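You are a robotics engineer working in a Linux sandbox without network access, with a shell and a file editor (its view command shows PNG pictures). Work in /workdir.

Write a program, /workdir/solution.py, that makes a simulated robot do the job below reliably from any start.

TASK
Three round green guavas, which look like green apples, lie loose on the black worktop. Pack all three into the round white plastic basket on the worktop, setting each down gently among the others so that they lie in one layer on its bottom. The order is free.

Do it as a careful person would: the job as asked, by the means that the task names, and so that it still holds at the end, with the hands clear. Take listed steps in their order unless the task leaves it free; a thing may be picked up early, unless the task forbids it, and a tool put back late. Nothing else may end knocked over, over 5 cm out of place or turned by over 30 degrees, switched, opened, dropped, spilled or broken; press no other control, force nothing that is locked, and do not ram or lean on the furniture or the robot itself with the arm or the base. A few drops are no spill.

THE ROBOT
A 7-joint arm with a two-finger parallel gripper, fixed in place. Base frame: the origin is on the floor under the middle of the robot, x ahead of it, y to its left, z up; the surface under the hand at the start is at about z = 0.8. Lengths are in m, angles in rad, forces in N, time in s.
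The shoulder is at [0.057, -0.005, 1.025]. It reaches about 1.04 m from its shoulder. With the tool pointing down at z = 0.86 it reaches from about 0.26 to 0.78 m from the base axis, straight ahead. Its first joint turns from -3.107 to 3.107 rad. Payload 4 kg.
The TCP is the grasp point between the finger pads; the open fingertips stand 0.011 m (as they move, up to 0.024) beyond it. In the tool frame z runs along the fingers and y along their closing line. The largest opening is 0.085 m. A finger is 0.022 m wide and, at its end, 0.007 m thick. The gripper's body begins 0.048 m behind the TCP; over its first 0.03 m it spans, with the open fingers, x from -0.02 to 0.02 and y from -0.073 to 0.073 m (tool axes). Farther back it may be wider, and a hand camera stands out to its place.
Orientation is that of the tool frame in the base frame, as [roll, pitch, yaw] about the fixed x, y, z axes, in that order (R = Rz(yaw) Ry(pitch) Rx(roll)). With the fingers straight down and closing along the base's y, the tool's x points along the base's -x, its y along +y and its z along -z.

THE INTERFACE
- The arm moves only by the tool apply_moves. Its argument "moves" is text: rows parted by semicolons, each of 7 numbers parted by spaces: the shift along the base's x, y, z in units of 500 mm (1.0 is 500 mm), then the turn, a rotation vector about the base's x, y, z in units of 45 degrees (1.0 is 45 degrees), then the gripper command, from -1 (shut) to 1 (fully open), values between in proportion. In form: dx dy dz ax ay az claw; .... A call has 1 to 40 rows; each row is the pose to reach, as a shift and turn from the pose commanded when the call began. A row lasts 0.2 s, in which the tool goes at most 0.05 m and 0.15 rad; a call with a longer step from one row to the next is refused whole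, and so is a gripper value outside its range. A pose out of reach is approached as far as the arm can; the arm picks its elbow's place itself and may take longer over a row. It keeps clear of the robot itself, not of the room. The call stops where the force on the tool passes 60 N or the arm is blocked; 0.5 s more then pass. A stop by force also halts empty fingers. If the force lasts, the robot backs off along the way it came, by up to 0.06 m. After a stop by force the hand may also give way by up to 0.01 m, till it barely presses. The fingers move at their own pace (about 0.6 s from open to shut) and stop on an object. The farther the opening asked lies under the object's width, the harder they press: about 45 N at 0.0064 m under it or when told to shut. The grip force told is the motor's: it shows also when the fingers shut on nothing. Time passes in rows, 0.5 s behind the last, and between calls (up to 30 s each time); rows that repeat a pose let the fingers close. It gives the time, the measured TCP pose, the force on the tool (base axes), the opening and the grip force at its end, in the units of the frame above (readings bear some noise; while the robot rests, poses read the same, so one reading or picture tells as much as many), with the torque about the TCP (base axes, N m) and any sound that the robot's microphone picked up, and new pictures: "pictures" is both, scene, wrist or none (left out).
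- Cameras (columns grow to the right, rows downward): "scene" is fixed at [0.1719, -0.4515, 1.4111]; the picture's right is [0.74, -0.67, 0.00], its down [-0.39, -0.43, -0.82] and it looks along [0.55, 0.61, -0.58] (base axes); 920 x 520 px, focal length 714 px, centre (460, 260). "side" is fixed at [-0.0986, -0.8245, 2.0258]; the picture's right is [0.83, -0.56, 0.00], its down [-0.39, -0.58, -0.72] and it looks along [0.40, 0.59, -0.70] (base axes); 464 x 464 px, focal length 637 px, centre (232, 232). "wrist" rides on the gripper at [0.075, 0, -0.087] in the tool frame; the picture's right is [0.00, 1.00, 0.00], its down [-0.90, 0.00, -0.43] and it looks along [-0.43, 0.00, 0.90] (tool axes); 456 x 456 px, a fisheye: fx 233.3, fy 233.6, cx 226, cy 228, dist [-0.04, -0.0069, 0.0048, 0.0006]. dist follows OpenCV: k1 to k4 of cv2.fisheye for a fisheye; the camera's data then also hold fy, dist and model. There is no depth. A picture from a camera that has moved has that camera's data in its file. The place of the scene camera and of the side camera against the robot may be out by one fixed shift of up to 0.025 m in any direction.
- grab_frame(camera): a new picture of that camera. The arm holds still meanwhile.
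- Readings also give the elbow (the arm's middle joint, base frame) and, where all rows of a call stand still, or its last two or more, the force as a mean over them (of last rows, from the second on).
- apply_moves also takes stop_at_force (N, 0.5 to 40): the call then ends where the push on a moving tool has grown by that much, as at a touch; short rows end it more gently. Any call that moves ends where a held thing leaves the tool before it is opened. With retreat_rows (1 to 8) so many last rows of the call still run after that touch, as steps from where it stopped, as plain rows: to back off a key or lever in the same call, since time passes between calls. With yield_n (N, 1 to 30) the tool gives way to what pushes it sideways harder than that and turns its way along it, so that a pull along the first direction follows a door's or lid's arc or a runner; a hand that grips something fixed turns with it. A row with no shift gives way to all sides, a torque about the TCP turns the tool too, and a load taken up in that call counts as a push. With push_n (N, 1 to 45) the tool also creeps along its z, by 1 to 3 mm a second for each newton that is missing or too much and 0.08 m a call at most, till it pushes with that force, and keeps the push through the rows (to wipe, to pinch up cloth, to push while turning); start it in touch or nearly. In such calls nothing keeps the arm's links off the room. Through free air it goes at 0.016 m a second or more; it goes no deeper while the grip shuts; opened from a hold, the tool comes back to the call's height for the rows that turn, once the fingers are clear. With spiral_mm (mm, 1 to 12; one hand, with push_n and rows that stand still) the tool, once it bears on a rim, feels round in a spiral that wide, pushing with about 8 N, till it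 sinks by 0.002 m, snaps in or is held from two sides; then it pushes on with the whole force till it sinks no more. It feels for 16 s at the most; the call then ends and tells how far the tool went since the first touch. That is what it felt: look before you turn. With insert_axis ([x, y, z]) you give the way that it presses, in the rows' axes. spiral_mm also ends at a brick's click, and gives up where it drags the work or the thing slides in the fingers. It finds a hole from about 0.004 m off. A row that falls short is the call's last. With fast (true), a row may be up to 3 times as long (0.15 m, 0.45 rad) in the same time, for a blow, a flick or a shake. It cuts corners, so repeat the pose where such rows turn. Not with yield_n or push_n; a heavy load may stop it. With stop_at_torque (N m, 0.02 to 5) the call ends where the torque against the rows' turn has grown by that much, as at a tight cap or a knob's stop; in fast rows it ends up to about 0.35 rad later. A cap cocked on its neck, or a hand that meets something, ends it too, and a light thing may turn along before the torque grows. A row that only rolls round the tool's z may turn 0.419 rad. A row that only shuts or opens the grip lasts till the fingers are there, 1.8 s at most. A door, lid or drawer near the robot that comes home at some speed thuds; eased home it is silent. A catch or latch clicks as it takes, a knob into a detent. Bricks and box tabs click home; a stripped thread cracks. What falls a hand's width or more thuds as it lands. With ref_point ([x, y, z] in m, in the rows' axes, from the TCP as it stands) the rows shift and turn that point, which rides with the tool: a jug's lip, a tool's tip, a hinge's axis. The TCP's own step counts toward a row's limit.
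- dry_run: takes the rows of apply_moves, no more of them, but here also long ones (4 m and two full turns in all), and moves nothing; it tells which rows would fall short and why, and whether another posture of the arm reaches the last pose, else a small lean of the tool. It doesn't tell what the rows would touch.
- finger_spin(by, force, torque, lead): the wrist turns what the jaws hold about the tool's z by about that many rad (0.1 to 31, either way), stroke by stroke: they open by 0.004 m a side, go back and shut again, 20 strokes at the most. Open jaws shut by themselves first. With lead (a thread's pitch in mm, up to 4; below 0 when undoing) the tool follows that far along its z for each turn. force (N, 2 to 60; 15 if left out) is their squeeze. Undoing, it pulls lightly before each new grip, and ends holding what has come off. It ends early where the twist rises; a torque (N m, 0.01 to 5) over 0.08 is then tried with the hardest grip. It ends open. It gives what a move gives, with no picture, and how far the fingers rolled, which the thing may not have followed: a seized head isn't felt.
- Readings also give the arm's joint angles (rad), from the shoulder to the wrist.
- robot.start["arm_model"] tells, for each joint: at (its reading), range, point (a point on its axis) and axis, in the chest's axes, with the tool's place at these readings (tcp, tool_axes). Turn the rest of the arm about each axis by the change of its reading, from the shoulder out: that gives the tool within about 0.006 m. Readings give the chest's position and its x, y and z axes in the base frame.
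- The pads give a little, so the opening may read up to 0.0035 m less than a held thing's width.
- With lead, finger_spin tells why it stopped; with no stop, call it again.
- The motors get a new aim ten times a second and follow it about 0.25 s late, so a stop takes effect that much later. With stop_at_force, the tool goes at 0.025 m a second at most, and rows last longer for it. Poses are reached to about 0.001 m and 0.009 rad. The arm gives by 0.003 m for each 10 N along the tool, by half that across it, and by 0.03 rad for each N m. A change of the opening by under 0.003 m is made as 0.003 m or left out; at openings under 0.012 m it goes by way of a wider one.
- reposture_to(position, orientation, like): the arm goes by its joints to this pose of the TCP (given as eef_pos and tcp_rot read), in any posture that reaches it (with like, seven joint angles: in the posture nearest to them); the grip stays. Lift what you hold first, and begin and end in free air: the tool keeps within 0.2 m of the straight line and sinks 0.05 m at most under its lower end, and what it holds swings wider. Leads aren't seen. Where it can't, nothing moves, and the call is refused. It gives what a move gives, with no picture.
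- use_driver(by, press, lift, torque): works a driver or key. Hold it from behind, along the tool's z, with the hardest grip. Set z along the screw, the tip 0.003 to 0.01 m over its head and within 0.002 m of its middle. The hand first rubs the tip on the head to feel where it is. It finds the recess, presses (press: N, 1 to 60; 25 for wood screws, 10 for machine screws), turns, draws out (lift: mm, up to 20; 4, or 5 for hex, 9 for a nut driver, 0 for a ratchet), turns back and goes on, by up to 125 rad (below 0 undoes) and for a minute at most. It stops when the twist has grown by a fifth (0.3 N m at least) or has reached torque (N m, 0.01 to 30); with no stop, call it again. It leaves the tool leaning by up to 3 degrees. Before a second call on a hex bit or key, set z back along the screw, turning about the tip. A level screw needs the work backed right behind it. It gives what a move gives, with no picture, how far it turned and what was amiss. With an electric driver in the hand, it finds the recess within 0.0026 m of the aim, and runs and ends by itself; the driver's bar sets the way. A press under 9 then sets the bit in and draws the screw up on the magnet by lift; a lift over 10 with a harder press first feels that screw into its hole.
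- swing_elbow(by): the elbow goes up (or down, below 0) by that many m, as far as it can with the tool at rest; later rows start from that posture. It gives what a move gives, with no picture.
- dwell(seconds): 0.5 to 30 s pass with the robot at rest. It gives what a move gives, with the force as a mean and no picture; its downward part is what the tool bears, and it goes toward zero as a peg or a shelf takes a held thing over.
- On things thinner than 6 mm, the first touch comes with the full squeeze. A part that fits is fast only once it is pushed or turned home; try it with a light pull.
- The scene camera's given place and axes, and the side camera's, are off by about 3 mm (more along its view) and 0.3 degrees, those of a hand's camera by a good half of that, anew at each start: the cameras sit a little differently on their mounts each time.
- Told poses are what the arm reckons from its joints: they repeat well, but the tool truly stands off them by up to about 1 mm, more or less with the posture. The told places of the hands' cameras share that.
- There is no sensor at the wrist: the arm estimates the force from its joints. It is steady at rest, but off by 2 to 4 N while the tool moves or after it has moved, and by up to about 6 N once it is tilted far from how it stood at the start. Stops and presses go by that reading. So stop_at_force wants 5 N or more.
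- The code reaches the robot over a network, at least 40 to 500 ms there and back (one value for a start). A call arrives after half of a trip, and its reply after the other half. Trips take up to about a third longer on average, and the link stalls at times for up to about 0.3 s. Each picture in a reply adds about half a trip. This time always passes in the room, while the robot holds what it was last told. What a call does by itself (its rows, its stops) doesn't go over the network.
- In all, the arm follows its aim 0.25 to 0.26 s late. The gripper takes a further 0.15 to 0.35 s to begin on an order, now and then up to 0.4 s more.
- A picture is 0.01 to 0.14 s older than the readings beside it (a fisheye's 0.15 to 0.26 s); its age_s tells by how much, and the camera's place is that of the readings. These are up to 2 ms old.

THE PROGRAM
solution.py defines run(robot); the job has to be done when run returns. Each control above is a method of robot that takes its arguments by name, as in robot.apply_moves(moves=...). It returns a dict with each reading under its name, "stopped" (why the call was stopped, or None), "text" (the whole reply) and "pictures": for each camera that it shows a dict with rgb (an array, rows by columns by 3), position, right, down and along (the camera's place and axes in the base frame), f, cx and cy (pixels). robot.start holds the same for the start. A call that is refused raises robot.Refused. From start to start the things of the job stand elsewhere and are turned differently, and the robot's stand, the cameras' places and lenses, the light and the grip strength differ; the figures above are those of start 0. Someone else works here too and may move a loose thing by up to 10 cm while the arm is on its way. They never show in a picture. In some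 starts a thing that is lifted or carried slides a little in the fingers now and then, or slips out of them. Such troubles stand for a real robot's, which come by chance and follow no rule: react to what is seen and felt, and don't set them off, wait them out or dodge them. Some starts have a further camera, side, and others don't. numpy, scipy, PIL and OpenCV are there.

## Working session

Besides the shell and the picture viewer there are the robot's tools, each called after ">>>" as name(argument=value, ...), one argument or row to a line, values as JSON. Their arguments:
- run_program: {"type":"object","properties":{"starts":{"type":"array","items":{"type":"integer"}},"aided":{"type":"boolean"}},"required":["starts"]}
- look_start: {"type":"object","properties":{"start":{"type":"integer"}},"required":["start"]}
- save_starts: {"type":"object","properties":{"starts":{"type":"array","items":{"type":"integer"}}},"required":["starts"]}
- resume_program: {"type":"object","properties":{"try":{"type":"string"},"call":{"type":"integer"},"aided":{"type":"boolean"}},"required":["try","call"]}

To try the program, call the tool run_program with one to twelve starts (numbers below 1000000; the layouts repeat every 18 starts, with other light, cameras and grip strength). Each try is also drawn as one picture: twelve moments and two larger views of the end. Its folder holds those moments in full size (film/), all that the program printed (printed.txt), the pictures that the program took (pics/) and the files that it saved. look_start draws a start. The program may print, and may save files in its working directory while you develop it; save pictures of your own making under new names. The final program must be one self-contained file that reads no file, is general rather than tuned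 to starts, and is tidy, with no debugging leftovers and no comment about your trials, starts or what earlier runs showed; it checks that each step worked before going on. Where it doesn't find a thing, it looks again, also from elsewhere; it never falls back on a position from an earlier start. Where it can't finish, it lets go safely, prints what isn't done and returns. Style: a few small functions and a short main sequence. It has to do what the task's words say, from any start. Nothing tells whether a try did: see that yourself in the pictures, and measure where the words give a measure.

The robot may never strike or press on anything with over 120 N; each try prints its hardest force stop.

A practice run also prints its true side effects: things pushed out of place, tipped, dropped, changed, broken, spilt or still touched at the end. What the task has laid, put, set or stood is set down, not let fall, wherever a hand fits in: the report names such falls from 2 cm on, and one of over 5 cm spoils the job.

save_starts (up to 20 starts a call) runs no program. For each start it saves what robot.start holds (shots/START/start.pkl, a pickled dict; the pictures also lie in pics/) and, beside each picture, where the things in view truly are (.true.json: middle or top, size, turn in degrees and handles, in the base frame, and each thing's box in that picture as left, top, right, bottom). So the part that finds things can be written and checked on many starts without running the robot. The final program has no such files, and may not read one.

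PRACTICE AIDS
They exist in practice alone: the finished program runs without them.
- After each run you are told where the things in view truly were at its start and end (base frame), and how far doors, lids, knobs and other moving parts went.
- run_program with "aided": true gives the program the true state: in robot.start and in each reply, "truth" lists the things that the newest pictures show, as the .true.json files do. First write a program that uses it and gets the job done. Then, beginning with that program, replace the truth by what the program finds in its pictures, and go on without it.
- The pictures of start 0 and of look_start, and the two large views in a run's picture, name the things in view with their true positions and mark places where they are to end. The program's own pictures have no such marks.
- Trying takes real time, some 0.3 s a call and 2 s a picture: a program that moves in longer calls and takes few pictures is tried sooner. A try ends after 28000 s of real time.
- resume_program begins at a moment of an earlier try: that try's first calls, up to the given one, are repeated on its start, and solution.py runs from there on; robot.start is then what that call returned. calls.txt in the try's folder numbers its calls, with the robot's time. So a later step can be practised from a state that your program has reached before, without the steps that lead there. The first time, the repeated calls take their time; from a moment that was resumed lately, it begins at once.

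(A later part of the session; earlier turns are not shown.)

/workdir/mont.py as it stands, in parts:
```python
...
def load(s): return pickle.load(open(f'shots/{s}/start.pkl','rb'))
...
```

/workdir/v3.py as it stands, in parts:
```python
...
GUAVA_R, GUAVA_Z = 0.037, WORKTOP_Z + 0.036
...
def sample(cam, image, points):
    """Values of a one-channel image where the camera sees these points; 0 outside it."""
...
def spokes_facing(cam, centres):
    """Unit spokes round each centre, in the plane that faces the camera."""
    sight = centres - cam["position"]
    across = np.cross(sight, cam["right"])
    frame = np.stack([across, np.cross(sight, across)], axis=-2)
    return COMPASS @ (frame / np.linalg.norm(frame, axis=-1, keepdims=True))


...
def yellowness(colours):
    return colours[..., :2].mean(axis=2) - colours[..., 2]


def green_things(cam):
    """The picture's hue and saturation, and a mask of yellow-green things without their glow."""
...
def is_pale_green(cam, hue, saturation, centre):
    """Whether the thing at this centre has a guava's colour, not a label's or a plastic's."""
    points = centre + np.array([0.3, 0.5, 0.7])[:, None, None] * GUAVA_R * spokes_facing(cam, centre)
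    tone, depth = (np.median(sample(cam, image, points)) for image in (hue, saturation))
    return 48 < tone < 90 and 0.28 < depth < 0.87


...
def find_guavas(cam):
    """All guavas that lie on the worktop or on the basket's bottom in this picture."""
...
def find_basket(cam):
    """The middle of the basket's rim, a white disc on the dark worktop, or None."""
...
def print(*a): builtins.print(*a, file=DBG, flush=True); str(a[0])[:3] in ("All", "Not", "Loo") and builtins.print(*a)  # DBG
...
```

```bash
cd /workdir && cat -n v3.py
```

```text
     1	"""Pack three guavas into the white basket, side by side on its bottom.
     2	
     3	The hand works with its camera on the far side, so that it can lean outward to
     4	reach the basket while the camera stays high and looks straight down.
     5	"""
     6	import cv2
     7	import numpy as np
     8	from scipy.ndimage import gaussian_filter, map_coordinates, median_filter
     9	from scipy.spatial.transform import Rotation
    10	
    11	# The things (m).
    12	GUAVA_COUNT = 3
    13	WORKTOP_Z = 0.80
    14	GUAVA_R, GUAVA_Z = 0.037, WORKTOP_Z + 0.036
    15	RIM_R, RIM_Z = 0.135, WORKTOP_Z + 0.06
    16	FLOOR_R, FLOOR_Z = 0.085, WORKTOP_Z + 0.004
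    17	ROLL = 0.025  # how far a guava rolls on for each rad of lean that it is set down with
    18	SLOT_R = 0.047  # three guavas this far from the basket's axis lie side by side
    19	PACKED_R = 0.066  # a guava this near the basket's axis lies on its bottom
    20	
    21	# The robot (m, rad).
    22	SHOULDER = np.array([0.06, 0.0, 1.025])
    23	HAND_LENGTH = 0.31
    24	WRIST_REACH = 0.70
    25	WORK_R = 0.88
    26	HOME = np.array([0.38, -0.06, 0.94])
    27	HOME_JOINTS = [-0.98, 0.35, -1.0, 2.03, 0.36, 0.95, -0.2]  # elbow out to the right
    28	ELBOW_Z = 1.26  # a higher elbow brings the forearm up among the things that hang overhead
    29	LOOKOUTS = [((0.52, -0.04, 0.97), 0.45), ((0.39, 0.21, 0.94), 0.3), ((0.45, -0.22, 0.95), 0.3)]
    30	GRASP_Z, PLACE_Z = WORKTOP_Z + 0.034, FLOOR_Z + 0.036
    31	TRAVEL_Z = WORKTOP_Z + 0.125
    32	OPEN = 0.085
    33	GIVE = 0.0115  # asked this far under its width, the jaws hold a guava without bruising it
    34	GRIP, SLACK, TOUCH = 11.5, 7.5, 1.5  # grip forces (N): aimed at, too light, barely there
    35	STIFFNESS = 1600  # N of grip for each m that the jaws close on a guava
    36	HAND_POINTS = np.array(  # outer points of the open hand and its camera, in tool axes
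    37	    [(sx * x, sy * y, z) for sx in (-1, 1) for sy in (-1, 1) for x, y, z in
    38	     [(0.011, 0.05, 0.013), (0.011, 0.052, -0.008), (0.012, 0.056, -0.027),
    39	      (0.02, 0.073, -0.045), (0.02, 0.04, -0.045), (0.02, 0.0, -0.048), (0.04, 0.0, -0.09)]]
    40	    + [(0.09, y, -0.07) for y in (-0.02, 0.02)])
    41	
    42	UP = np.array([0.0, 0.0, 1.0])
    43	ANGLES = np.linspace(0, 2 * np.pi, 60, endpoint=False)
    44	COMPASS = np.column_stack([np.cos(ANGLES), np.sin(ANGLES)])
    45	SPINS = np.radians(np.arange(-90, 91, 5))
    46	
    47	
    48	class GiveUp(Exception):
    49	    """The job can't be taken further."""
    50	
    51	
    52	class Miss(Exception):
    53	    """This attempt at a guava failed; another may succeed."""
    54	
    55	
    56	def flat_distance(a, b):
    57	    return np.linalg.norm((np.asarray(a) - b)[..., :2], axis=-1)
    58	
    59	
    60	def at_height(point, z):
    61	    return np.array([point[0], point[1], z])
    62	
    63	
    64	def bearing(start, end):
    65	    """The level unit vector from start toward end."""
    66	    return at_height(end - start, 0) / max(flat_distance(end, start), 1e-9)
    67	
    68	
    69	# ---------------------------------------------------------------- seeing
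    70	
    71	def sample(cam, image, points):
    72	    """Values of a one-channel image where the camera sees these points; 0 outside it."""
    73	    axes = np.array([cam["right"], cam["down"], cam["along"]])
    74	    x, y, z = np.moveaxis((points - cam["position"]) @ axes.T, -1, 0)
    75	    if "dist" in cam:
    76	        off_axis = np.hypot(x, y) + 1e-9
    77	        angle = np.arctan2(off_axis, z)
    78	        scale = angle * np.polyval([*cam["dist"][::-1], 1], angle ** 2) / off_axis
    79	    else:
    80	        scale = 1 / np.maximum(z, 1e-6)
    81	    rows = cam["cy"] + cam.get("fy", cam["f"]) * scale * y
    82	    columns = cam["cx"] + cam["f"] * scale * x
    83	    return map_coordinates(image, [rows, columns], order=1)
    84	
    85	
    86	def worktop_grid(z, step):
    87	    """Points at height z all over the area that the robot can work in."""
    88	    x, y = np.meshgrid(np.arange(0.1, 1.0, step), np.arange(-0.65, 0.65, step))
    89	    points = np.column_stack([x.ravel(), y.ravel(), np.full(x.size, z)])
    90	    return points[flat_distance(points, SHOULDER) < WORK_R]
    91	
    92	
    93	def spokes_facing(cam, centres):
    94	    """Unit spokes round each centre, in the plane that faces the camera."""
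    95	    sight = centres - cam["position"]
    96	    across = np.cross(sight, cam["right"])
    97	    frame = np.stack([across, np.cross(sight, across)], axis=-2)
    98	    return COMPASS @ (frame / np.linalg.norm(frame, axis=-1, keepdims=True))
    99	
   100	
   101	def fit_circle(lengths, radius, tolerance):
   102	    """Fit a circle of about this radius to spoke lengths: its offset and the spokes on it."""
   103	    steps, radii = np.linspace(-0.012, 0.012, 13), radius * np.linspace(0.96, 1.04, 9)
   104	    circles = np.stack(np.meshgrid(steps, steps, radii), axis=-1).reshape(-1, 3)
   105	    misses = np.abs(lengths - circles[:, 2:] - circles[:, :2] @ COMPASS.T)
   106	    best = np.minimum(misses, tolerance).sum(axis=1).argmin()
   107	    good = misses[best] < tolerance
   108	    if good.sum() < 3:
   109	        return circles[best, :2], good
   110	    return np.linalg.lstsq(COMPASS[good], lengths[good] - circles[best, 2], rcond=None)[0], good
   111	
   112	
   113	def yellowness(colours):
   114	    return colours[..., :2].mean(axis=2) - colours[..., 2]
   115	
   116	
   117	def green_things(cam):
   118	    """The picture's hue and saturation, and a mask of yellow-green things without their glow."""
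   119	    smooth = cv2.GaussianBlur(cam["rgb"].astype(np.float32) / 255, (0, 0), 0.8)
   120	    hue, saturation, value = cv2.split(cv2.cvtColor(smooth, cv2.COLOR_RGB2HSV))
   121	    green = (hue > 44) & (hue < 100) & (saturation > 0.22) & (saturation * value > 0.1)
   122	    yellow = yellowness(smooth) * green
   123	    mask = (yellow > 0.55 * cv2.dilate(yellow, np.ones((35, 35)))).astype(np.float32)
   124	    return hue, saturation, cv2.morphologyEx(mask, cv2.MORPH_CLOSE, np.ones((3, 3)))
   125	
   126	
   127	def is_pale_green(cam, hue, saturation, centre):
   128	    """Whether the thing at this centre has a guava's colour, not a label's or a plastic's."""
   129	    points = centre + np.array([0.3, 0.5, 0.7])[:, None, None] * GUAVA_R * spokes_facing(cam, centre)
   130	    tone, depth = (np.median(sample(cam, image, points)) for image in (hue, saturation))
   131	    return 48 < tone < 90 and 0.28 < depth < 0.87
   132	
   133	
   134	def centre_guava(cam, mask, centre):
   135	    """The centre of the round green patch about this rough centre, or None if there is none."""
   136	    radii = np.arange(0.02, 0.055, 0.0005)
   137	    for _ in range(3):
   138	        spokes = spokes_facing(cam, centre)
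   139	        inside = sample(cam, mask, centre + radii[:, None, None] * spokes) > 0.5
   140	        lengths = radii[0] + 0.0005 * np.cumprod(inside, axis=0).sum(axis=0)
   141	        offset, good = fit_circle(lengths, GUAVA_R, 0.005)
   142	        sight = centre + offset @ spokes[[0, len(spokes) // 4]] - cam["position"]
   143	        centre = cam["position"] + sight * (GUAVA_Z - cam["position"][2]) / sight[2]
   144	    return centre if good.mean() > 0.5 else None
   145	
   146	
   147	def trace_outline(cam, centre):
   148	    """Points round the edge of the guava at this centre, where the yellow falls off most steeply."""
   149	    radii = np.arange(0.026, 0.05, 0.0004)
   150	    yellow = yellowness(cam["rgb"].astype(np.float32))
   151	    for _ in range(2):
   152	        spokes = spokes_facing(cam, centre)
   153	        profile = sample(cam, yellow, centre + radii[:, None, None] * spokes)
   154	        slope = gaussian_filter(profile, (2, 0.5), order=(1, 0), mode=("nearest", "wrap"))
   155	        lengths = median_filter(radii[slope.argmin(axis=0)], 5, mode="wrap")
   156	        outline = centre + lengths[:, None] * spokes
   157	        centre = 2 * outline.mean(axis=0) - centre
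   158	    return outline
   159	
   160	
   161	def find_guavas(cam):
   162	    """All guavas that lie on the worktop or on the basket's bottom in this picture."""
   163	    hue, saturation, mask = green_things(cam)
   164	    centres = worktop_grid(GUAVA_Z, 0.005)
   165	    centres = centres[sample(cam, mask, centres) > 0.5]
   166	    spokes = spokes_facing(cam, centres)
   167	    core, inner, outer = (sample(cam, mask, centres[:, None] + share * GUAVA_R * spokes)
   168	                          for share in (0.4, 0.8, 1.2))
   169	    scores = (inner * (1 - outer)).mean(axis=1) * (core.mean(axis=1) > 0.8)
   170	    guavas = []
   171	    while scores.size and scores.max() > 0.45:
   172	        centre = centres[scores.argmax()]
   173	        scores[flat_distance(centres, centre) < 1.5 * GUAVA_R] = 0
   174	        centre = centre_guava(cam, mask, centre)
   175	        if centre is not None and is_pale_green(cam, hue, saturation, centre):
   176	            guavas.append(centre)
   177	    return guavas
   178	
   179	
   180	def find_basket(cam):
   181	    """The middle of the basket's rim, a white disc on the dark worktop, or None."""
   182	    white = cv2.morphologyEx(cam["rgb"].min(axis=2), cv2.MORPH_CLOSE, np.ones((7, 7)))
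   183	    white = np.log1p(white.astype(np.float32) / 20)
   184	    spokes = COMPASS @ np.eye(2, 3)
   185	    centres = worktop_grid(RIM_Z, 0.01)
   186	    inner, outer = (sample(cam, white, centres[:, None] + (RIM_R + step) * spokes[::2])
   187	                    for step in (-0.012, 0.012))
   188	    centre = centres[np.clip(inner - outer, -0.5, 0.7).sum(axis=1).argmax()]
   189	    radii = np.arange(RIM_R - 0.02, RIM_R + 0.02, 0.001)
   190	    for _ in range(3):
   191	        profile = sample(cam, white, centre + radii[:, None, None] * spokes)
   192	        fall = profile[:-4] - profile[4:]
   193	        lengths = np.where(fall.max(axis=0) > 0.25, radii[fall.argmax(axis=0) + 2], 0)
   194	        offset, good = fit_circle(lengths, RIM_R, 0.004)
   195	        centre = centre + [*offset, 0]
   196	    print("  basket", centre, good.mean())  # DBG
   197	    return centre if good.mean() > 0.33 else None
   198	
   199	
   200	# ---------------------------------------------------------------- planning
   201	
   202	def hand_rotation(point, tilt=0.0, spin=0.0):
   203	    """Fingers down, leaning away from the robot by tilt and rolled by spin."""
   204	    out = bearing(SHOULDER, point)
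   205	    turn = Rotation.from_euler("ZYZ", [np.arctan2(out[1], out[0]), -tilt, spin])
   206	    return turn * Rotation.from_euler("x", np.pi)
   207	
   208	
   209	def tilt_to_reach(point, least=0.0):
   210	    """The smallest lean with which the hand reaches over this point."""
   211	    for tilt in np.arange(least, 0.7, 0.02):
   212	        wrist = at_height(point, TRAVEL_Z) - hand_rotation(point, tilt).apply([0, 0, HAND_LENGTH])
   213	        if np.linalg.norm(wrist - SHOULDER) < WRIST_REACH:
   214	            return tilt
   215	    raise GiveUp(f"{np.round(point, 2)} is out of reach")
   216	
   217	
   218	def hand_clearance(point, rotation, guavas, basket):
   219	    """The room between the open hand and the things, coming straight down or along its fingers."""
   220	    backs = np.linspace(0, 0.06, 5)[:, None]
   221	    path = point + np.vstack([backs * UP, backs * rotation.apply([0, 0, -1])])
   222	    points = (path[:, None] + rotation.apply(HAND_POINTS)).reshape(-1, 3)
   223	    section = np.column_stack([flat_distance(points, basket), points[:, 2]])
   224	    wall = np.linspace((FLOOR_R, FLOOR_Z), (RIM_R, RIM_Z), 20)
   225	    gaps = [np.linalg.norm(section[:, None] - wall, axis=-1).min() - 0.003]
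   226	    gaps += [np.linalg.norm(points - g, axis=1).min() - GUAVA_R for g in guavas]
   227	    return min(gaps)
   228	
   229	
   230	def extent(sightings, direction):
   231	    """How far the guava reaches in a direction, judged from the view most nearly over that edge."""
   232	    reaches = [((outline @ direction).max(), eye @ direction) for eye, outline in sightings]
   233	    return min(reaches, key=lambda pair: abs(pair[0] - pair[1]))[0]
   234	
   235	
   236	def plan_grasp(sightings, others, basket):
   237	    """The hand's pose that takes the guava across its narrow side, and the guava's width there."""
   238	    point = at_height(np.mean([outline for _, outline in sightings], axis=(0, 1)), GRASP_Z)
   239	    tilt = tilt_to_reach(point)
   240	    grasps = []
   241	    for spin in SPINS:
   242	        rotation = hand_rotation(point, tilt, spin)
   243	        closing = bearing(np.zeros(3), rotation.apply([0, 1, 0]))
   244	        low, high = -extent(sightings, -closing), extent(sightings, closing)
   245	        middle = point + closing * ((low + high) / 2 - point @ closing)
   246	        crowding = max(0, 0.01 - hand_clearance(middle, rotation, others, basket))
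   247	        grasps.append((high - low + crowding + 0.0003 * abs(spin), middle, rotation, high - low))
   248	    print("  widths", np.round([g[3] * 1000 for g in grasps[:-1:2]], 1).tolist())  # DBG
   249	    return min(grasps, key=lambda grasp: grasp[0])[1:]
   250	
   251	
   252	def free_slot(basket, packed):
   253	    """A free place on the basket's bottom: far side first, leaving room for the rest."""
   254	    middle = at_height(basket, PLACE_Z)
   255	    if len(packed) >= 2:
   256	        ring = middle + SLOT_R * COMPASS @ np.eye(2, 3)
   257	        return max(ring, key=lambda slot: flat_distance(packed, slot).min())
   258	    out = bearing(SHOULDER, basket)
   259	    taken = bearing(basket, packed[0]) if packed else -out
   260	    thirds = Rotation.from_euler("z", [[120], [-120]], degrees=True).apply(taken)
   261	    return middle + SLOT_R * max(thirds, key=lambda third: third @ out)
   262	
   263	
   264	def plan_placing(basket, packed):
   265	    """The hand's pose for setting down, short of the slot by as far as the leaning guava rolls."""
   266	    slot = free_slot(basket, packed)
   267	    tilt = tilt_to_reach(slot, least=0.3)
   268	    point = slot - ROLL * tilt * bearing(SHOULDER, slot)
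   269	    if packed and flat_distance(packed, point).min() < min(2.1 * GUAVA_R, flat_distance(packed, slot).min()):
   270	        point = slot
   271	
   272	    def cost(spin):
   273	        room = hand_clearance(point, hand_rotation(point, tilt, spin), packed, basket)
   274	        return 0.002 * abs(spin) - min(room, 0.012)
   275	
   276	    spin = min(SPINS, key=cost)
   277	    print("  slot", slot - basket, "point", point - basket, "tilt %.2f spin %d room %.4f" % (tilt, np.degrees(spin), hand_clearance(point, hand_rotation(point, tilt, spin), packed, basket)), [g - basket for g in packed])  # DBG
   278	    return point, hand_rotation(point, tilt, spin)
   279	
   280	
   281	# ---------------------------------------------------------------- moving
   282	
   283	class Arm:
   284	    """The robot, with its latest readings and the grip that it was last told."""
   285	
   286	    def __init__(self, robot):
   287	        self.robot, self.state, self.opening = robot, robot.start, OPEN
   288	        self.taken_at = None  # the pose in which the held guava was taken
   289	
   290	    @property
   291	    def position(self):
   292	        return np.array(self.state["eef_pos"])
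   293	
   294	    @property
   295	    def rotation(self):
   296	        return Rotation.from_euler("xyz", self.state["tcp_rot"])
   297	
   298	    @property
   299	    def holding(self):
   300	        return self.opening < OPEN
   301	
   302	    @property
   303	    def grip(self):
   304	        return self.state["grasp_force"]
   305	
   306	    def run_rows(self, shares, shift, turn, **options):
   307	        claw = 2 * self.opening / OPEN - 1
   308	        rows = [[*(share * shift / 0.5), *(share * turn / (np.pi / 4)), claw] for share in shares]
   309	        moves = "; ".join(" ".join(f"{value:.5f}" for value in row) for row in rows)
   310	        self.state = self.robot.apply_moves(moves=moves, **options)
   311	        s = self.state; print("   ", s["time"], s["eef_pos"], s["wrist_force"], s["width"], s["grasp_force"], (s["stopped"] or "")[:60], [l for l in s["text"].split("\n") if "sound" in l or "heard" in l])  # DBG
   312	        return not self.state["stopped"]
   313	
   314	    def move(self, position, rotation=None):
   315	        """Go smoothly along a straight line; False if the move was stopped."""
   316	        shift = position - self.position
   317	        turn = np.zeros(3) if rotation is None else (rotation * self.rotation.inv()).as_rotvec()
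   318	        count = int(max(np.linalg.norm(shift) / 0.022, np.linalg.norm(turn) / 0.09)) + 2
   319	        shares = (1 - np.cos(np.linspace(0, np.pi, min(count, 39) + 1)[1:])) / 2
   320	        return self.run_rows([*shares, 1], shift, turn)
   321	
   322	    def feel_to(self, position, force):
   323	        """Go slowly until there or until something pushes back; False if stopped."""
   324	        shift = position - self.position
   325	        count = min(int(np.linalg.norm(shift) / 0.004) + 1, 40)
   326	        return self.run_rows(np.arange(1, count + 1) / count, shift, np.zeros(3), stop_at_force=force)
   327	
   328	    def set_opening(self, opening):
   329	        print("ask", opening)  # DBG
   330	        self.opening = opening
   331	        self.run_rows([0, 0, 0], np.zeros(3), np.zeros(3))
   332	
   333	    def look(self, camera="wrist"):
   334	        cam = self.robot.grab_frame(camera=camera)["pictures"][camera]
   335	        LOG.append((self.state, cam))  # DBG
   336	        return cam
   337	
   338	    def keep_hold(self):
   339	        """Tighten a slack hold until it is steady; a Miss if the jaws turn out to be empty."""
   340	        for _ in range(2):
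   341	            force = self.grip
   342	            if self.holding and force < SLACK:
   343	                self.set_opening(self.opening)
   344	                force = max(force, self.grip)
   345	            if self.holding and force < SLACK:
   346	                self.set_opening(self.opening - max(0.0032, (GRIP - force) / STIFFNESS))
   347	        if self.holding and self.grip < TOUCH:
   348	            raise Miss("the guava isn't in the hand")
   349	
   350	    def travel(self, position, rotation=None):
   351	        """Move through free air, checking the hold; repeated stops mean that something is in the way."""
   352	        for _ in range(3):
   353	            arrived = self.move(position, rotation)
   354	            self.keep_hold()
   355	            if arrived:
   356	                return
   357	        raise GiveUp(f"the arm was stopped: {self.state['stopped']}")
   358	
   359	    def release(self):
   360	        """Open the fingers, draw them back along their length, then rise over the things."""
   361	        self.set_opening(OPEN)
   362	        if self.position[2] < TRAVEL_Z - 0.01:
   363	            self.move(self.position + self.rotation.apply([0, 0, -0.05]))
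   364	            self.move(at_height(self.position, max(self.position[2], TRAVEL_Z)))
   365	
   366	
   367	# ---------------------------------------------------------------- the steps
   368	
   369	def go_home(arm):
   370	    """Duck under whatever hangs overhead, draw in, turn the camera to the far side, lower the elbow."""
   371	    arm.travel(at_height(arm.position, HOME[2]))
   372	    drawn_in = SHOULDER + flat_distance(HOME, SHOULDER) * bearing(SHOULDER, arm.position)
   373	    arm.travel(at_height(drawn_in, HOME[2]))
   374	    swing = hand_rotation(HOME) * hand_rotation(arm.position).inv()
   375	    arm.travel(HOME, swing * arm.rotation)
   376	    arm.state = arm.robot.reposture_to(
   377	        position=HOME.tolist(), orientation=hand_rotation(HOME).as_euler("xyz").tolist(),
   378	        like=HOME_JOINTS)
   379	    arm.state = arm.robot.swing_elbow(by=float(ELBOW_Z - arm.state["elbow"][2]))
   380	    print("elbow", arm.state["elbow"], arm.state["joint angles"])  # DBG
   381	    if arm.state["elbow"][2] > ELBOW_Z + 0.06 or arm.state["elbow"][1] > 0:
   382	        raise GiveUp("the elbow couldn't be brought down on the right")
   383	
   384	
   385	def views(arm):
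   386	    """Pictures of the worktop from one place after another."""
   387	    for position, tilt in LOOKOUTS:
   388	        position = np.array(position)
   389	        arm.travel(position, hand_rotation(position, tilt))
   390	        yield arm.look()
   391	    yield arm.look("scene")
   392	
   393	
   394	def look_into(arm, basket):
   395	    """From over the basket's near side: where it is now and the guavas in view, or None."""
   396	    for _ in range(4):
   397	        back = 0.13 if arm.holding else 0.07
   398	        position = at_height(basket, TRAVEL_Z + 0.03) - back * bearing(SHOULDER, basket)
   399	        arm.travel(position, hand_rotation(position, tilt_to_reach(position, least=0.45)))
   400	        cam = arm.look()
   401	        expected, basket = basket, find_basket(cam)
   402	        if basket is None:
   403	            return None
   404	        if flat_distance(basket, expected) < 0.03:
   405	            return basket, [g for g in find_guavas(cam) if flat_distance(g, basket) < RIM_R]
   406	    return None
   407	
   408	
   409	def inspect_basket(arm, basket):
   410	    """The basket's place and the guavas in it; searches if it isn't where it was last seen."""
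   411	    found = None if basket is None else look_into(arm, basket)
   412	    pictures = views(arm)
   413	    while not found:
   414	        cam = next(pictures, None)
   415	        if cam is None:
   416	            raise GiveUp("the basket wasn't found")
   417	        basket = find_basket(cam)
   418	        found = None if basket is None else look_into(arm, basket)
   419	    return found
   420	
   421	
   422	def next_guava(arm, basket, wanted, missed):
   423	    """The place of the loose guava nearest to the basket; places of failed attempts come last."""
   424	    places = []
   425	    for cam in views(arm):
   426	        places += [g for g in find_guavas(cam) if flat_distance(g, basket) > RIM_R
   427	                   and all(flat_distance(g, known) > 0.06 for known in places)]
   428	        fresh = [p for p in places if all(flat_distance(p, tried) > 0.04 for tried in missed)]
   429	        if len(fresh) >= wanted:
   430	            break
   431	    print("  loose", places)  # DBG
   432	    if not places:
   433	        raise GiveUp("no further guava was found")
   434	    return min(fresh or places, key=lambda place: flat_distance(place, basket))
   435	
   436	
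   437	def sight_guava(cam, place):
   438	    """The guava nearest to this place in the picture (or None), and the other ones."""
   439	    guavas = sorted(find_guavas(cam), key=lambda guava: flat_distance(guava, place))
   440	    if not guavas or flat_distance(guavas[0], place) > 0.13:
   441	        return None, guavas
   442	    return guavas[0], guavas[1:]
   443	
   444	
   445	def survey(arm, cam, place):
   446	    """The guava's outline from viewpoints round its edge; None if it was moved meanwhile."""
   447	    over = at_height(arm.position + place - cam["position"], arm.position[2])
   448	    rotation, sightings = arm.rotation, []
   449	    for direction in COMPASS[::10]:
   450	        arm.travel(over + [*(GUAVA_R * direction), 0], rotation)
   451	        cam = arm.look()
   452	        centre, _ = sight_guava(cam, place)
   453	        if centre is None or flat_distance(centre, place) > 0.01:
   454	            return None
   455	        sightings.append((np.array(cam["position"]), trace_outline(cam, centre)))
   456	    return sightings
   457	
   458	
   459	def line_up(arm, place, basket):
   460	    """Bring the open hand over the guava, following it if it moves; the grasp point and width."""
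   461	    for _ in range(5):
   462	        position = at_height(place, TRAVEL_Z) - 0.06 * bearing(SHOULDER, place)
   463	        arm.travel(position, hand_rotation(position, tilt_to_reach(place)))
   464	        cam, expected = arm.look(), place
   465	        place, others = sight_guava(cam, expected)
   466	        if place is None:
   467	            break
   468	        sightings = flat_distance(place, expected) < 0.04 and survey(arm, cam, place)
   469	        if not sightings:
   470	            continue
   471	        point, rotation, width = plan_grasp(sightings, others, basket)
   472	        print("CYCLE", point, "w %.1f" % (width * 1000), "dir %d" % (np.degrees(np.arctan2(*rotation.apply([0, 1, 0])[1::-1])) % 180))  # DBG
   473	        arm.travel(point + rotation.apply([0, 0, -0.065]), rotation)
   474	        centre, _ = sight_guava(arm.look(), place)
   475	        if centre is not None and flat_distance(centre, place) < 0.012:
   476	            return point, width
   477	    raise Miss("the guava isn't where it was seen")
   478	
   479	
   480	def pick(arm, place, basket):
   481	    """Take the guava at this place and raise it a little."""
   482	    point, width = line_up(arm, place, basket)
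   483	    arm.feel_to(point, force=6)
   484	    if arm.position[2] > point[2] + 0.004:
   485	        raise Miss("the fingers met something on their way down")
   486	    arm.taken_at = arm.position, arm.rotation
   487	    arm.set_opening(width - GIVE)
   488	    arm.keep_hold()
   489	    arm.travel(arm.position + 0.012 * UP)
   490	
   491	
   492	def carry(arm, basket):
   493	    """Take the held guava to the basket, low over the worktop and rising to clear the rim."""
   494	    distance = flat_distance(arm.position, basket)
   495	    beside = basket + min(distance, RIM_R + 0.06) * bearing(basket, arm.position)
   496	    arm.travel(at_height(beside, TRAVEL_Z), hand_rotation(beside, tilt_to_reach(beside, least=0.2)))
   497	
   498	
   499	def lower(arm, z, margin):
   500	    """Lower the held guava until it rests on something; True if that is at most margin over z."""
   501	    arm.travel(at_height(arm.position, z + 0.045))
   502	    for force in (5, 7, 7):
   503	        arm.feel_to(at_height(arm.position, z - 0.014), force)
   504	        if arm.position[2] < z + 0.01:
   505	            break
   506	        arm.keep_hold()
   507	    return arm.position[2] < z + margin
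   508	
   509	
   510	def set_down(arm, basket):
   511	    """Rest the held guava on a free part of the basket's bottom.
   512	
   513	    A guava that has slid in the fingers touches early, so later attempts allow a higher hand.
   514	    """
   515	    for margin in (0.016, 0.022, 0.028, 0.028):
   516	        basket, packed = inspect_basket(arm, basket)
   517	        point, rotation = plan_placing(basket, packed)
   518	        arm.travel(at_height(point, TRAVEL_Z), rotation)
   519	        now = find_basket(arm.look())
   520	        if now is not None and flat_distance(now, basket) < 0.012:
   521	            if lower(arm, PLACE_Z, margin):
   522	                return
   523	            arm.travel(at_height(arm.position, TRAVEL_Z))
   524	    raise GiveUp("no free place was reached in the basket")
   525	
   526	
   527	def pack(arm):
   528	    """Go on until a picture shows all the guavas on the basket's bottom."""
   529	    basket, missed = None, []
   530	    for _ in range(12):
   531	        basket, inside = inspect_basket(arm, basket)
   532	        astray = [g for g in inside if flat_distance(g, basket) > PACKED_R]
   533	        print("INSIDE", [g - basket for g in inside])  # DBG
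   534	        if len(inside) >= GUAVA_COUNT and not astray:
   535	            return
   536	        place = astray[0] if astray else next_guava(arm, basket, GUAVA_COUNT - len(inside), missed)
   537	        try:
   538	            pick(arm, place, basket)
   539	            carry(arm, basket)
   540	            set_down(arm, basket)
   541	        except Miss as reason:
   542	            print(f"Looking again: {reason}")
   543	            missed.append(place)
   544	        arm.release()
   545	    raise GiveUp("too many attempts failed")
   546	
   547	
   548	def let_go(arm):
   549	    """Rest a guava that is still in the hand where it was taken, and clear the hand."""
   550	    if arm.holding:
   551	        position, rotation = arm.taken_at
   552	        arm.move(at_height(arm.position, max(arm.position[2], TRAVEL_Z)))
   553	        arm.move(at_height(position, TRAVEL_Z), rotation)
   554	        arm.feel_to(at_height(arm.position, position[2] - 0.014), force=7)
   555	    arm.release()
   556	
   557	
   558	import builtins  # DBG
   559	def print(*a): builtins.print(*a, file=DBG, flush=True); str(a[0])[:3] in ("All", "Not", "Loo") and builtins.print(*a)  # DBG
   560	LOG = []  # DBG
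   561	def run(robot):
   562	    np.set_printoptions(precision=4, suppress=True); global DBG; DBG = open("dbg.txt", "w")  # DBG
   563	    arm = Arm(robot)
   564	    try:
   565	        go_home(arm)
   566	        pack(arm)
   567	        print("All three guavas lie on the basket's bottom.")
   568	    except (GiveUp, robot.Refused) as reason:
   569	        print(f"Not all guavas are packed: {reason}")
   570	        let_go(arm)
   571	    import pickle; pickle.dump(LOG, open("log.pkl", "wb"))  # DBG
```

```bash
cd /workdir && cat t_fp.py && cat t_st.py && cat t_ft.py && ls && ls runs | tail -20
```

```text
import pickle,glob,cv2,numpy as np,sys,json,re
import v3,v3_old
from v3 import flat_distance
v3.print=v3_old.print=lambda *a:None
from multiprocessing import Pool
def truth(s):
    G=[];b=None
    for f in glob.glob(f'shots/{s%18}/pics/*scene.true.json'):
        for t in json.load(open(f))['things']:
            if t['name']=='guava basket': b=np.array(t['top'])
            if t['name']=='guava': G.append(np.array(t['centre']))
    return b,G
def job(d):
    s=int(d.split('start')[1]); b,G=truth(s)
    L=pickle.load(open(d+'/log.pkl','rb')); out=[]; n=[0,0]
    for k,(st,cam) in enumerate(L):
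        high=st['eef_pos'][2]>.935
        res=[m.find_guavas(cam) for m in (v3_old,v3)]
        true=lambda c: flat_distance(c,b)<.075 or flat_distance(G,c).min()<.04
        for i in (0,1): n[i]+=sum(map(true,res[i]))
        fp=[np.round(c[:2],2).tolist() for c in res[1] if not true(c)]
        lost=[np.round(g[:2],2).tolist() for g in res[0] if true(g) and all(flat_distance(g,h)>.01 for h in res[1])]
        if (fp and (high or st['width']>.08)) or (lost and high): out.append(f"{k}{'H' if high else ''} fp{fp} lost{lost}")
    return f'{d[5:]} {n} '+'; '.join(out)
if __name__=='__main__':
    with Pool(2) as p:
        for o in p.map(job,sorted(glob.glob(sys.argv[1]))): print(o[:400])
import pickle,glob,cv2,numpy as np,sys,json,re
import v3
from v3 import flat_distance
from t_fp import truth
v3.print=lambda *a:None
from multiprocessing import Pool
V={'warm':((1.08,1,.9),1,0),'cool':((.92,1,1.1),1,0),'green':((.95,1.03,.95),1,0),'pink':((1.03,.96,1.03),1,0),'dark':((.6,.6,.6),1,0),'bright':((1.3,1.3,1.3),1,0),'blur':((1,1,1),1,1.3),'flat':((1,1,1),.75,0)}
def job(d):
    s=int(d.split('start')[1]); b,G=truth(s)
    L=pickle.load(open(d+'/log.pkl','rb')); R={v:np.zeros(5,int) for v in V}
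    true=lambda c: flat_distance(c,b)<.075 or flat_distance(G,c).min()<.04
    ks=[k for k,(st,c) in enumerate(L) if st['eef_pos'][2]>.935][:14]
    for k in ks:
        st,cam=L[k]; base=[g for g in v3.find_guavas(cam) if true(g)]; into=abs(st['eef_pos'][2]-.955)<.003 and st['eef_pos'][0]>.55
        for v,(gain,sat,bl) in V.items():
            f=cam['rgb'].astype(np.float32)*gain; m=f.mean(2,keepdims=True); f=m+(f-m)*sat
            if bl: f=cv2.GaussianBlur(f,(0,0),bl)
            c=dict(cam,rgb=np.clip(f,0,255).astype(np.uint8)); r=v3.find_guavas(c)
            B=v3.find_basket(c) if into else b
            R[v]+=[len(base),sum(all(flat_distance(g,h)>.012 for h in r) for g in base),sum(not true(h) and not (into and flat_distance(h,b)>.135) for h in r),into,B is None or flat_distance(B,b)>.008]
    return d,R
if __name__=='__main__':
    T={v:np.zeros(5,int) for v in V}
    with Pool(2) as p:
        for d,R in p.map(job,sorted(glob.glob('runs/016_*')+glob.glob('runs/014_start[1569]')+glob.glob('runs/013_start2?'))):
            for v in V: T[v]+=R[v]
            bad={v:R[v][[1,2,4]].tolist() for v in V if R[v][[1,2,4]].sum()>1}
            if bad: print(d,bad)
    print('n lost fp nb badb',{v:T[v].tolist() for v in V})
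import pickle,glob,cv2,numpy as np,sys,json,re
import v3
from v3 import flat_distance,sample,spokes_facing,GUAVA_R
from t_fp import truth
from t_st import V
v3.print=lambda *a:None
v3.is_pale_green=lambda *a:True
from multiprocessing import Pool
def feats(cam,c):
    hue,sat,mask=v3.green_things(cam); y=v3.yellowness(cv2.GaussianBlur(cam['rgb'].astype(np.float32),(0,0),.8))
    sp=spokes_facing(cam,c); pts=c+np.array([.3,.5,.7])[:,None,None]*GUAVA_R*sp
    m=sample(cam,mask,pts)>.5; p=pts[m]
    yi=sample(cam,y,p)
    return [np.median(sample(cam,hue,p)),np.median(sample(cam,sat,p)),np.median(sample(cam,y,c+1.25*GUAVA_R*sp))/np.median(yi),m.mean(),np.median(yi)]
def job(d):
    s=int(d.split('start')[1]); b,G=truth(s)
    L=pickle.load(open(d+'/log.pkl','rb')); R=[]
    true=lambda c: flat_distance(c,b)<.068 or flat_distance(G,c).min()<.04
    for k,(st,cam) in enumerate(L[:44]):
        if st['eef_pos'][2]<.935: continue
        for v,(gain,sat,bl) in [('base',((1,1,1),1,0)),*V.items()]:
            f=cam['rgb'].astype(np.float32)*gain; m=f.mean(2,keepdims=True); f=m+(f-m)*sat
            if bl: f=cv2.GaussianBlur(f,(0,0),bl)
            c=dict(cam,rgb=np.clip(f,0,255).astype(np.uint8))
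            for g in v3.find_guavas(c):
                kind='true' if true(g) else 'wall' if flat_distance(g,b)<.14 else 'bowl' if flat_distance(g,b+[-.03,-.32,0])<.09 else 'other'
                R.append((kind,v,d,k,g[:2],feats(c,g)))
    return R
if __name__=='__main__':
    with Pool(2) as p: R=sum(p.map(job,sorted(glob.glob('runs/016_*')+glob.glob('runs/014_start[1569]')+glob.glob('runs/013_start2?'))),[])
    pickle.dump(R,open('feats.pkl','wb'))
    np.set_printoptions(precision=2,suppress=True)
    for kind in('true','wall','bowl','other'):
        for base in (1,0):
            F=np.array([r[5] for r in R if r[0]==kind and (r[1]=='base')==base])
            if len(F): print(kind,'base' if base else 'stress',len(F),'| hue sat ratio solid yellow'); print(np.percentile(F,[0,2,50,98,100],axis=0).T)
cmp.py
exp_tail.py
feats.pkl
kin.py
m_scene_a.png
m_scene_b.png
m_side.png
m_wrist.png
mont.py
pics
runs
see.py
shots
solution.py
start0
stats.py
t.png
t_b.py
t_cl.py
t_cmp.py
t_col.py
t_fp.py
t_ft.py
t_in.py
t_k.py
t_out.py
t_see.py
t_side.py
t_st.py
t_sw.py
t_v.py
t_w.py
v1.py
v1x.py
v2.py
v3.py
v3_old.py
z.png
013_start7
014_start1
014_start10
014_start23
014_start4
014_start5
014_start6
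014_start8
014_start9
015_start4
016_start10
016_start11
016_start12
016_start13
016_start14
016_start15
016_start16
016_start17
016_start4
016_start8
```

```bash
cd /workdir && python - <<'EOF'
s=open('v3.py').read()
old=s[s.index('def green_things'):s.index('def centre_guava')]
new='''def green_things(cam):
    """A mask of yellow-green things without their glow, and the hue, saturation and yellowness."""
    smooth = cv2.GaussianBlur(cam["rgb"].astype(np.float32) / 255, (0, 0), 0.8)
    hue, saturation, value = cv2.split(cv2.cvtColor(smooth, cv2.COLOR_RGB2HSV))
    green = (hue > 44) & (hue < 100) & (saturation > 0.22) & (saturation * value > 0.1)
    yellow = yellowness(smooth) * green
    mask = (yellow > 0.55 * cv2.dilate(yellow, np.ones((35, 35)))).astype(np.float32)
    mask = cv2.morphologyEx(mask, cv2.MORPH_CLOSE, np.ones((3, 3)))
    return mask, (hue, saturation, yellowness(smooth))


def has_guava_colour(cam, mask, channels, centre):
    """Whether the patch at this centre is pale green and stands out, unlike labels and plastics."""
    spokes = GUAVA_R * spokes_facing(cam, centre)
    points = centre + np.array([0.3, 0.5, 0.7])[:, None, None] * spokes
    points = points[sample(cam, mask, points) > 0.5]
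    if not len(points):
        return False
    hue, saturation, yellow = (np.median(sample(cam, image, points)) for image in channels)
    surround = np.median(sample(cam, channels[-1], centre + 1.25 * spokes))
    return 49 < hue < 88 and 0.33 < saturation < 0.86 and surround < 0.55 * yellow


'''
s=s.replace(old,new)
s=s.replace("hue, saturation, mask = green_things(cam)","mask, channels = green_things(cam)")
s=s.replace("is_pale_green(cam, hue, saturation, centre)","has_guava_colour(cam, mask, channels, centre)")
open('v3.py','w').write(s)
EOF
time python t_fp.py 'runs/01[346]_*'; time python t_st.py
```

```text
013_start0 [np.int64(66), np.int64(65)] 
013_start21 [np.int64(60), np.int64(61)] 
013_start22 [np.int64(56), np.int64(58)] 
013_start23 [np.int64(68), np.int64(68)] 12H fp[[0.78, -0.25]] lost[]; 25H fp[[0.78, -0.25]] lost[]; 37H fp[[0.78, -0.25]] lost[]
013_start3 [np.int64(121), np.int64(121)] 4 fp[[0.27, 0.36]] lost[]; 12H fp[[0.78, -0.26]] lost[]; 25H fp[[0.78, -0.26]] lost[]; 51H fp[[0.78, -0.26]] lost[]; 62H fp[[0.78, -0.26]] lost[]
013_start7 [np.int64(54), np.int64(54)] 11H fp[[0.75, -0.29]] lost[]
014_start1 [np.int64(56), np.int64(56)] 12H fp[[0.78, -0.25]] lost[]; 25H fp[[0.78, -0.25]] lost[]; 38H fp[[0.78, -0.25]] lost[]
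014_start10 [np.int64(66), np.int64(66)] 12H fp[[0.75, -0.29]] lost[]; 25H fp[[0.75, -0.29]] lost[]; 27H fp[[0.75, -0.29]] lost[]; 29H fp[[0.75, -0.29]] lost[]
014_start23 [np.int64(64), np.int64(64)] 12H fp[[0.78, -0.25]] lost[]; 25H fp[[0.78, -0.25]] lost[]; 37H fp[[0.78, -0.25]] lost[]
014_start4 [np.int64(55), np.int64(58)] 
014_start5 [np.int64(63), np.int64(63)] 
014_start6 [np.int64(61), np.int64(61)] 
014_start8 [np.int64(53), np.int64(53)] 25H fp[[0.75, -0.29]] lost[]; 27H fp[[0.75, -0.29]] lost[]; 40H fp[[0.75, -0.29]] lost[]
014_start9 [np.int64(65), np.int64(65)] 
016_start10 [np.int64(65), np.int64(64)] 12H fp[[0.75, -0.29]] lost[]; 25H fp[[0.75, -0.29]] lost[]
016_start11 [np.int64(61), np.int64(61)] 
016_start12 [np.int64(91), np.int64(91)] 12H fp[[0.74, -0.21]] lost[]; 25H fp[[0.74, -0.21]] lost[]; 36H fp[[0.75, -0.22]] lost[]; 54H fp[[0.74, -0.22]] lost[]
016_start13 [np.int64(59), np.int64(59)] 12H fp[[0.82, -0.21]] lost[]; 25H fp[[0.82, -0.21]] lost[]
016_start14 [np.int64(58), np.int64(58)] 
016_start15 [np.int64(61), np.int64(61)] 
016_start16 [np.int64(54), np.int64(54)] 12H fp[[0.78, -0.25]] lost[]; 25H fp[[0.78, -0.25]] lost[]
016_start17 [np.int64(56), np.int64(56)] 
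016_start4 [np.int64(55), np.int64(58)] 
016_start8 [np.int64(53), np.int64(53)] 12H fp[[0.75, -0.29]] lost[]
runs/013_start21 {'bright': [6, 0, 0]}
runs/013_start22 {'cool': [3, 0, 0], 'pink': [2, 0, 0], 'bright': [2, 0, 0], 'blur': [2, 0, 0], 'flat': [2, 0, 0]}
runs/016_start10 {'bright': [2, 0, 0]}
runs/016_start14 {'flat': [0, 4, 0]}
runs/016_start4 {'cool': [2, 0, 0], 'pink': [2, 0, 0], 'bright': [2, 0, 0], 'blur': [2, 0, 0], 'flat': [2, 0, 0]}
n lost fp nb badb {'warm': [361, 1, 0, 119, 0], 'cool': [361, 6, 0, 119, 0], 'green': [361, 0, 2, 119, 0], 'pink': [361, 4, 0, 119, 0], 'dark': [361, 1, 0, 119, 0], 'bright': [361, 14, 0, 119, 0], 'blur': [361, 5, 0, 119, 0], 'flat': [361, 4, 7, 119, 0]}
real	0m28.870s
user	0m50.804s
sys	0m1.712s

real	1m12.657s
user	2m12.238s
sys	0m6.522s
```

```bash
cd /workdir && cat > t_show.py <<'EOF'
import pickle,sys,cv2,numpy as np,v3
from PIL import Image
v3.print=lambda *a:None
ims=[]
for a in sys.argv[1:]:
    d,k=a.split(':'); st,cam=pickle.load(open(f'runs/{d}/log.pkl','rb'))[int(k)]
    im=np.ascontiguousarray(cam['rgb'].copy())
    H,W=im.shape[:2]; cols=np.tile(np.arange(W,dtype=np.float32),(H,1)); rows=np.tile(np.arange(H,dtype=np.float32)[:,None],(1,W))
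    for g in v3.find_guavas(cam):
        p=g+v3.GUAVA_R*v3.spokes_facing(cam,g)
        for x,y in zip(v3.sample(cam,cols,p),v3.sample(cam,rows,p)): cv2.circle(im,(int(x),int(y)),1,(255,0,0),-1)
        print(a,np.round(g,3))
    print(a,st['eef_pos'],st['width'],v3.find_basket(cam))
    ims.append(cv2.resize(im,(456,456)))
Image.fromarray(np.hstack(ims)).save('t.png')
EOF
python t_show.py 016_start16:12 016_start12:12 016_start10:12
```

```text
016_start16:12 [ 0.782 -0.25   0.836]
016_start16:12 [0.6433, 0.0593, 0.9554] 0.0599 [0.7721697  0.07193332 0.86      ]
016_start12:12 [ 0.744 -0.213  0.836]
016_start12:12 [ 0.56  -0.122  0.836]
016_start12:12 [0.6073, 0.0862, 0.9546] 0.0601 [0.73429153 0.10656029 0.86      ]
016_start10:12 [ 0.746 -0.289  0.836]
016_start10:12 [0.6091, 0.0282, 0.9549] 0.0605 [0.73801006 0.03521497 0.86      ]
```

View /workdir/t.png

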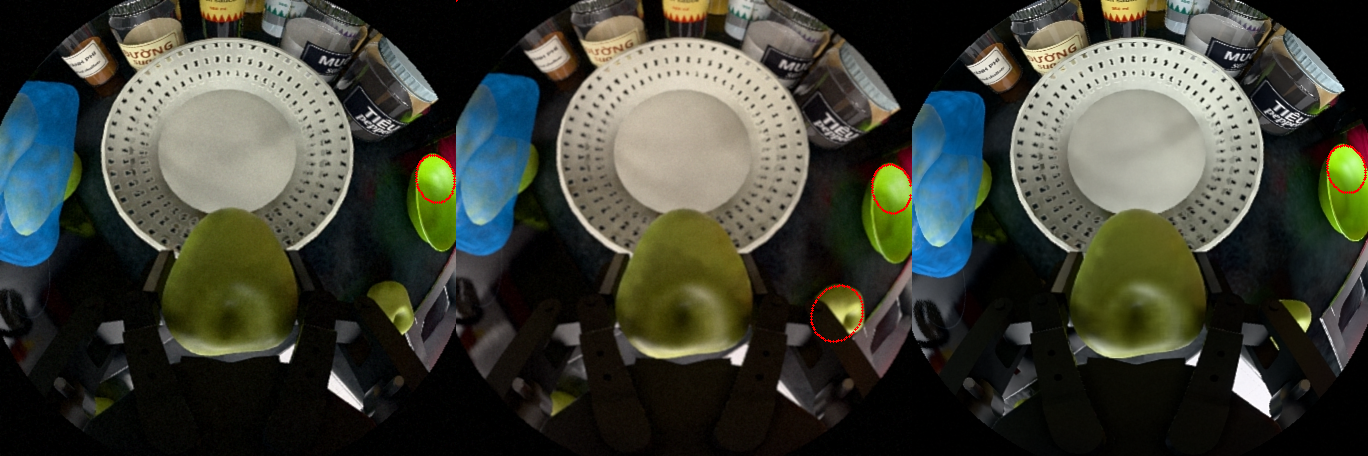

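```bash
cd /workdir && cat > t_x.py <<'EOF'
import pickle,numpy as np
R=pickle.load(open('feats.pkl','rb'))
np.set_printoptions(precision=2,suppress=True)
ok=lambda F:(F[:,0]>49)&(F[:,0]<88)&(F[:,1]>.33)&(F[:,1]<.86)&(F[:,2]<.55)
for kind in('true','wall','bowl','other'):
  for base in (1,0):
    F=np.array([r[5] for r in R if r[0]==kind and (r[1]=='base')==base])
    if not len(F): continue
    m=ok(F); print(kind,base,len(F),m.sum(), 'hue>76',(F[m,0]>76).sum(),'hue>80',(F[m,0]>80).sum(), 'yellow>125',(F[m,4]>125).sum())
    if kind=='bowl' and m.any(): print(np.percentile(F[m],[0,10,50,90,100],axis=0).T)
    if kind=='true': print(np.percentile(F[m],[0,2,50,98,100],axis=0).T)
EOF
python t_x.py
```

```text
true 1 376 376 hue>76 0 hue>80 0 yellow>125 0
[[ 58.24  58.59  66.48  72.9   73.77]
 [  0.43   0.47   0.53   0.7    0.8 ]
 [ -0.11  -0.07   0.14   0.29   0.45]
 [  0.55   0.68   1.     1.     1.  ]
 [ 61.74  63.95  82.73 100.77 103.78]]
true 0 2980 2980 hue>76 317 hue>80 108 yellow>125 2
[[ 50.06  52.27  66.22  82.04  85.22]
 [  0.35   0.39   0.53   0.7    0.82]
 [ -0.26  -0.1    0.11   0.36   0.47]
 [  0.55   0.68   1.     1.     1.  ]
 [ 37.14  44.01  78.42 115.13 127.1 ]]
wall 1 5 0 hue>76 0 hue>80 0 yellow>125 0
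wall 0 27 0 hue>76 0 hue>80 0 yellow>125 0
bowl 1 93 16 hue>76 16 hue>80 16 yellow>125 3
[[ 81.7   82.2   83.63  84.59  85.49]
 [  0.71   0.76   0.79   0.84   0.84]
 [  0.13   0.17   0.21   0.23   0.24]
 [  0.81   0.84   0.92   0.94   0.97]
 [105.34 111.96 118.74 130.74 137.02]]
bowl 0 776 232 hue>76 231 hue>80 177 yellow>125 34
[[ 75.97  78.99  82.09  85.71  87.87]
 [  0.59   0.73   0.81   0.85   0.86]
 [  0.     0.08   0.19   0.24   0.54]
 [  0.8    0.87   0.98   1.     1.  ]
 [ 49.61  63.46 111.63 129.15 155.51]]
other 1 4 0 hue>76 0 hue>80 0 yellow>125 0
other 0 94 7 hue>76 0 hue>80 0 yellow>125 0
```

```bash
cd /workdir && cat >> t_x.py <<'EOF'
for w in (30,50,80):
  for kind in('true','bowl'):
    for base in (1,0):
      F=np.array([r[5] for r in R if r[0]==kind and (r[1]=='base')==base]); F=F[ok(F)]
      print(w,kind,base,np.percentile(F[:,0]+w*F[:,1],[0,1,10,50,90,99,100]))
EOF
python t_x.py | tail -12
```

```text
30 true 1 [73.38 73.59 77.22 83.78 88.13 91.62 92.91]
30 true 0 [64.97 67.48 74.24 82.71 92.93 96.95 98.52]
30 bowl 1 [103.88 104.   104.68 107.14 108.75 108.85 108.86]
30 bowl 0 [ 98.02  98.32 102.54 106.21 108.82 112.52 112.67]
50 true 1 [ 83.29  83.63  87.42  94.68  99.29 106.75 108.94]
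50 true 0 [ 74.9   78.01  84.48  93.41 104.31 108.   114.52]
50 bowl 1 [118.1  118.36 119.95 122.8  125.42 125.64 125.67]
50 bowl 0 [111.79 112.81 117.35 122.52 125.63 129.45 129.68]
80 true 1 [ 98.17  98.69 102.56 110.48 116.98 129.61 132.99]
80 true 0 [ 89.48  91.84  99.03 109.45 121.11 129.17 139.03]
80 bowl 1 [139.43 139.92 142.85 146.8  150.49 150.92 150.98]
80 bowl 0 [129.37 133.12 139.09 146.82 150.83 155.01 155.27]
```

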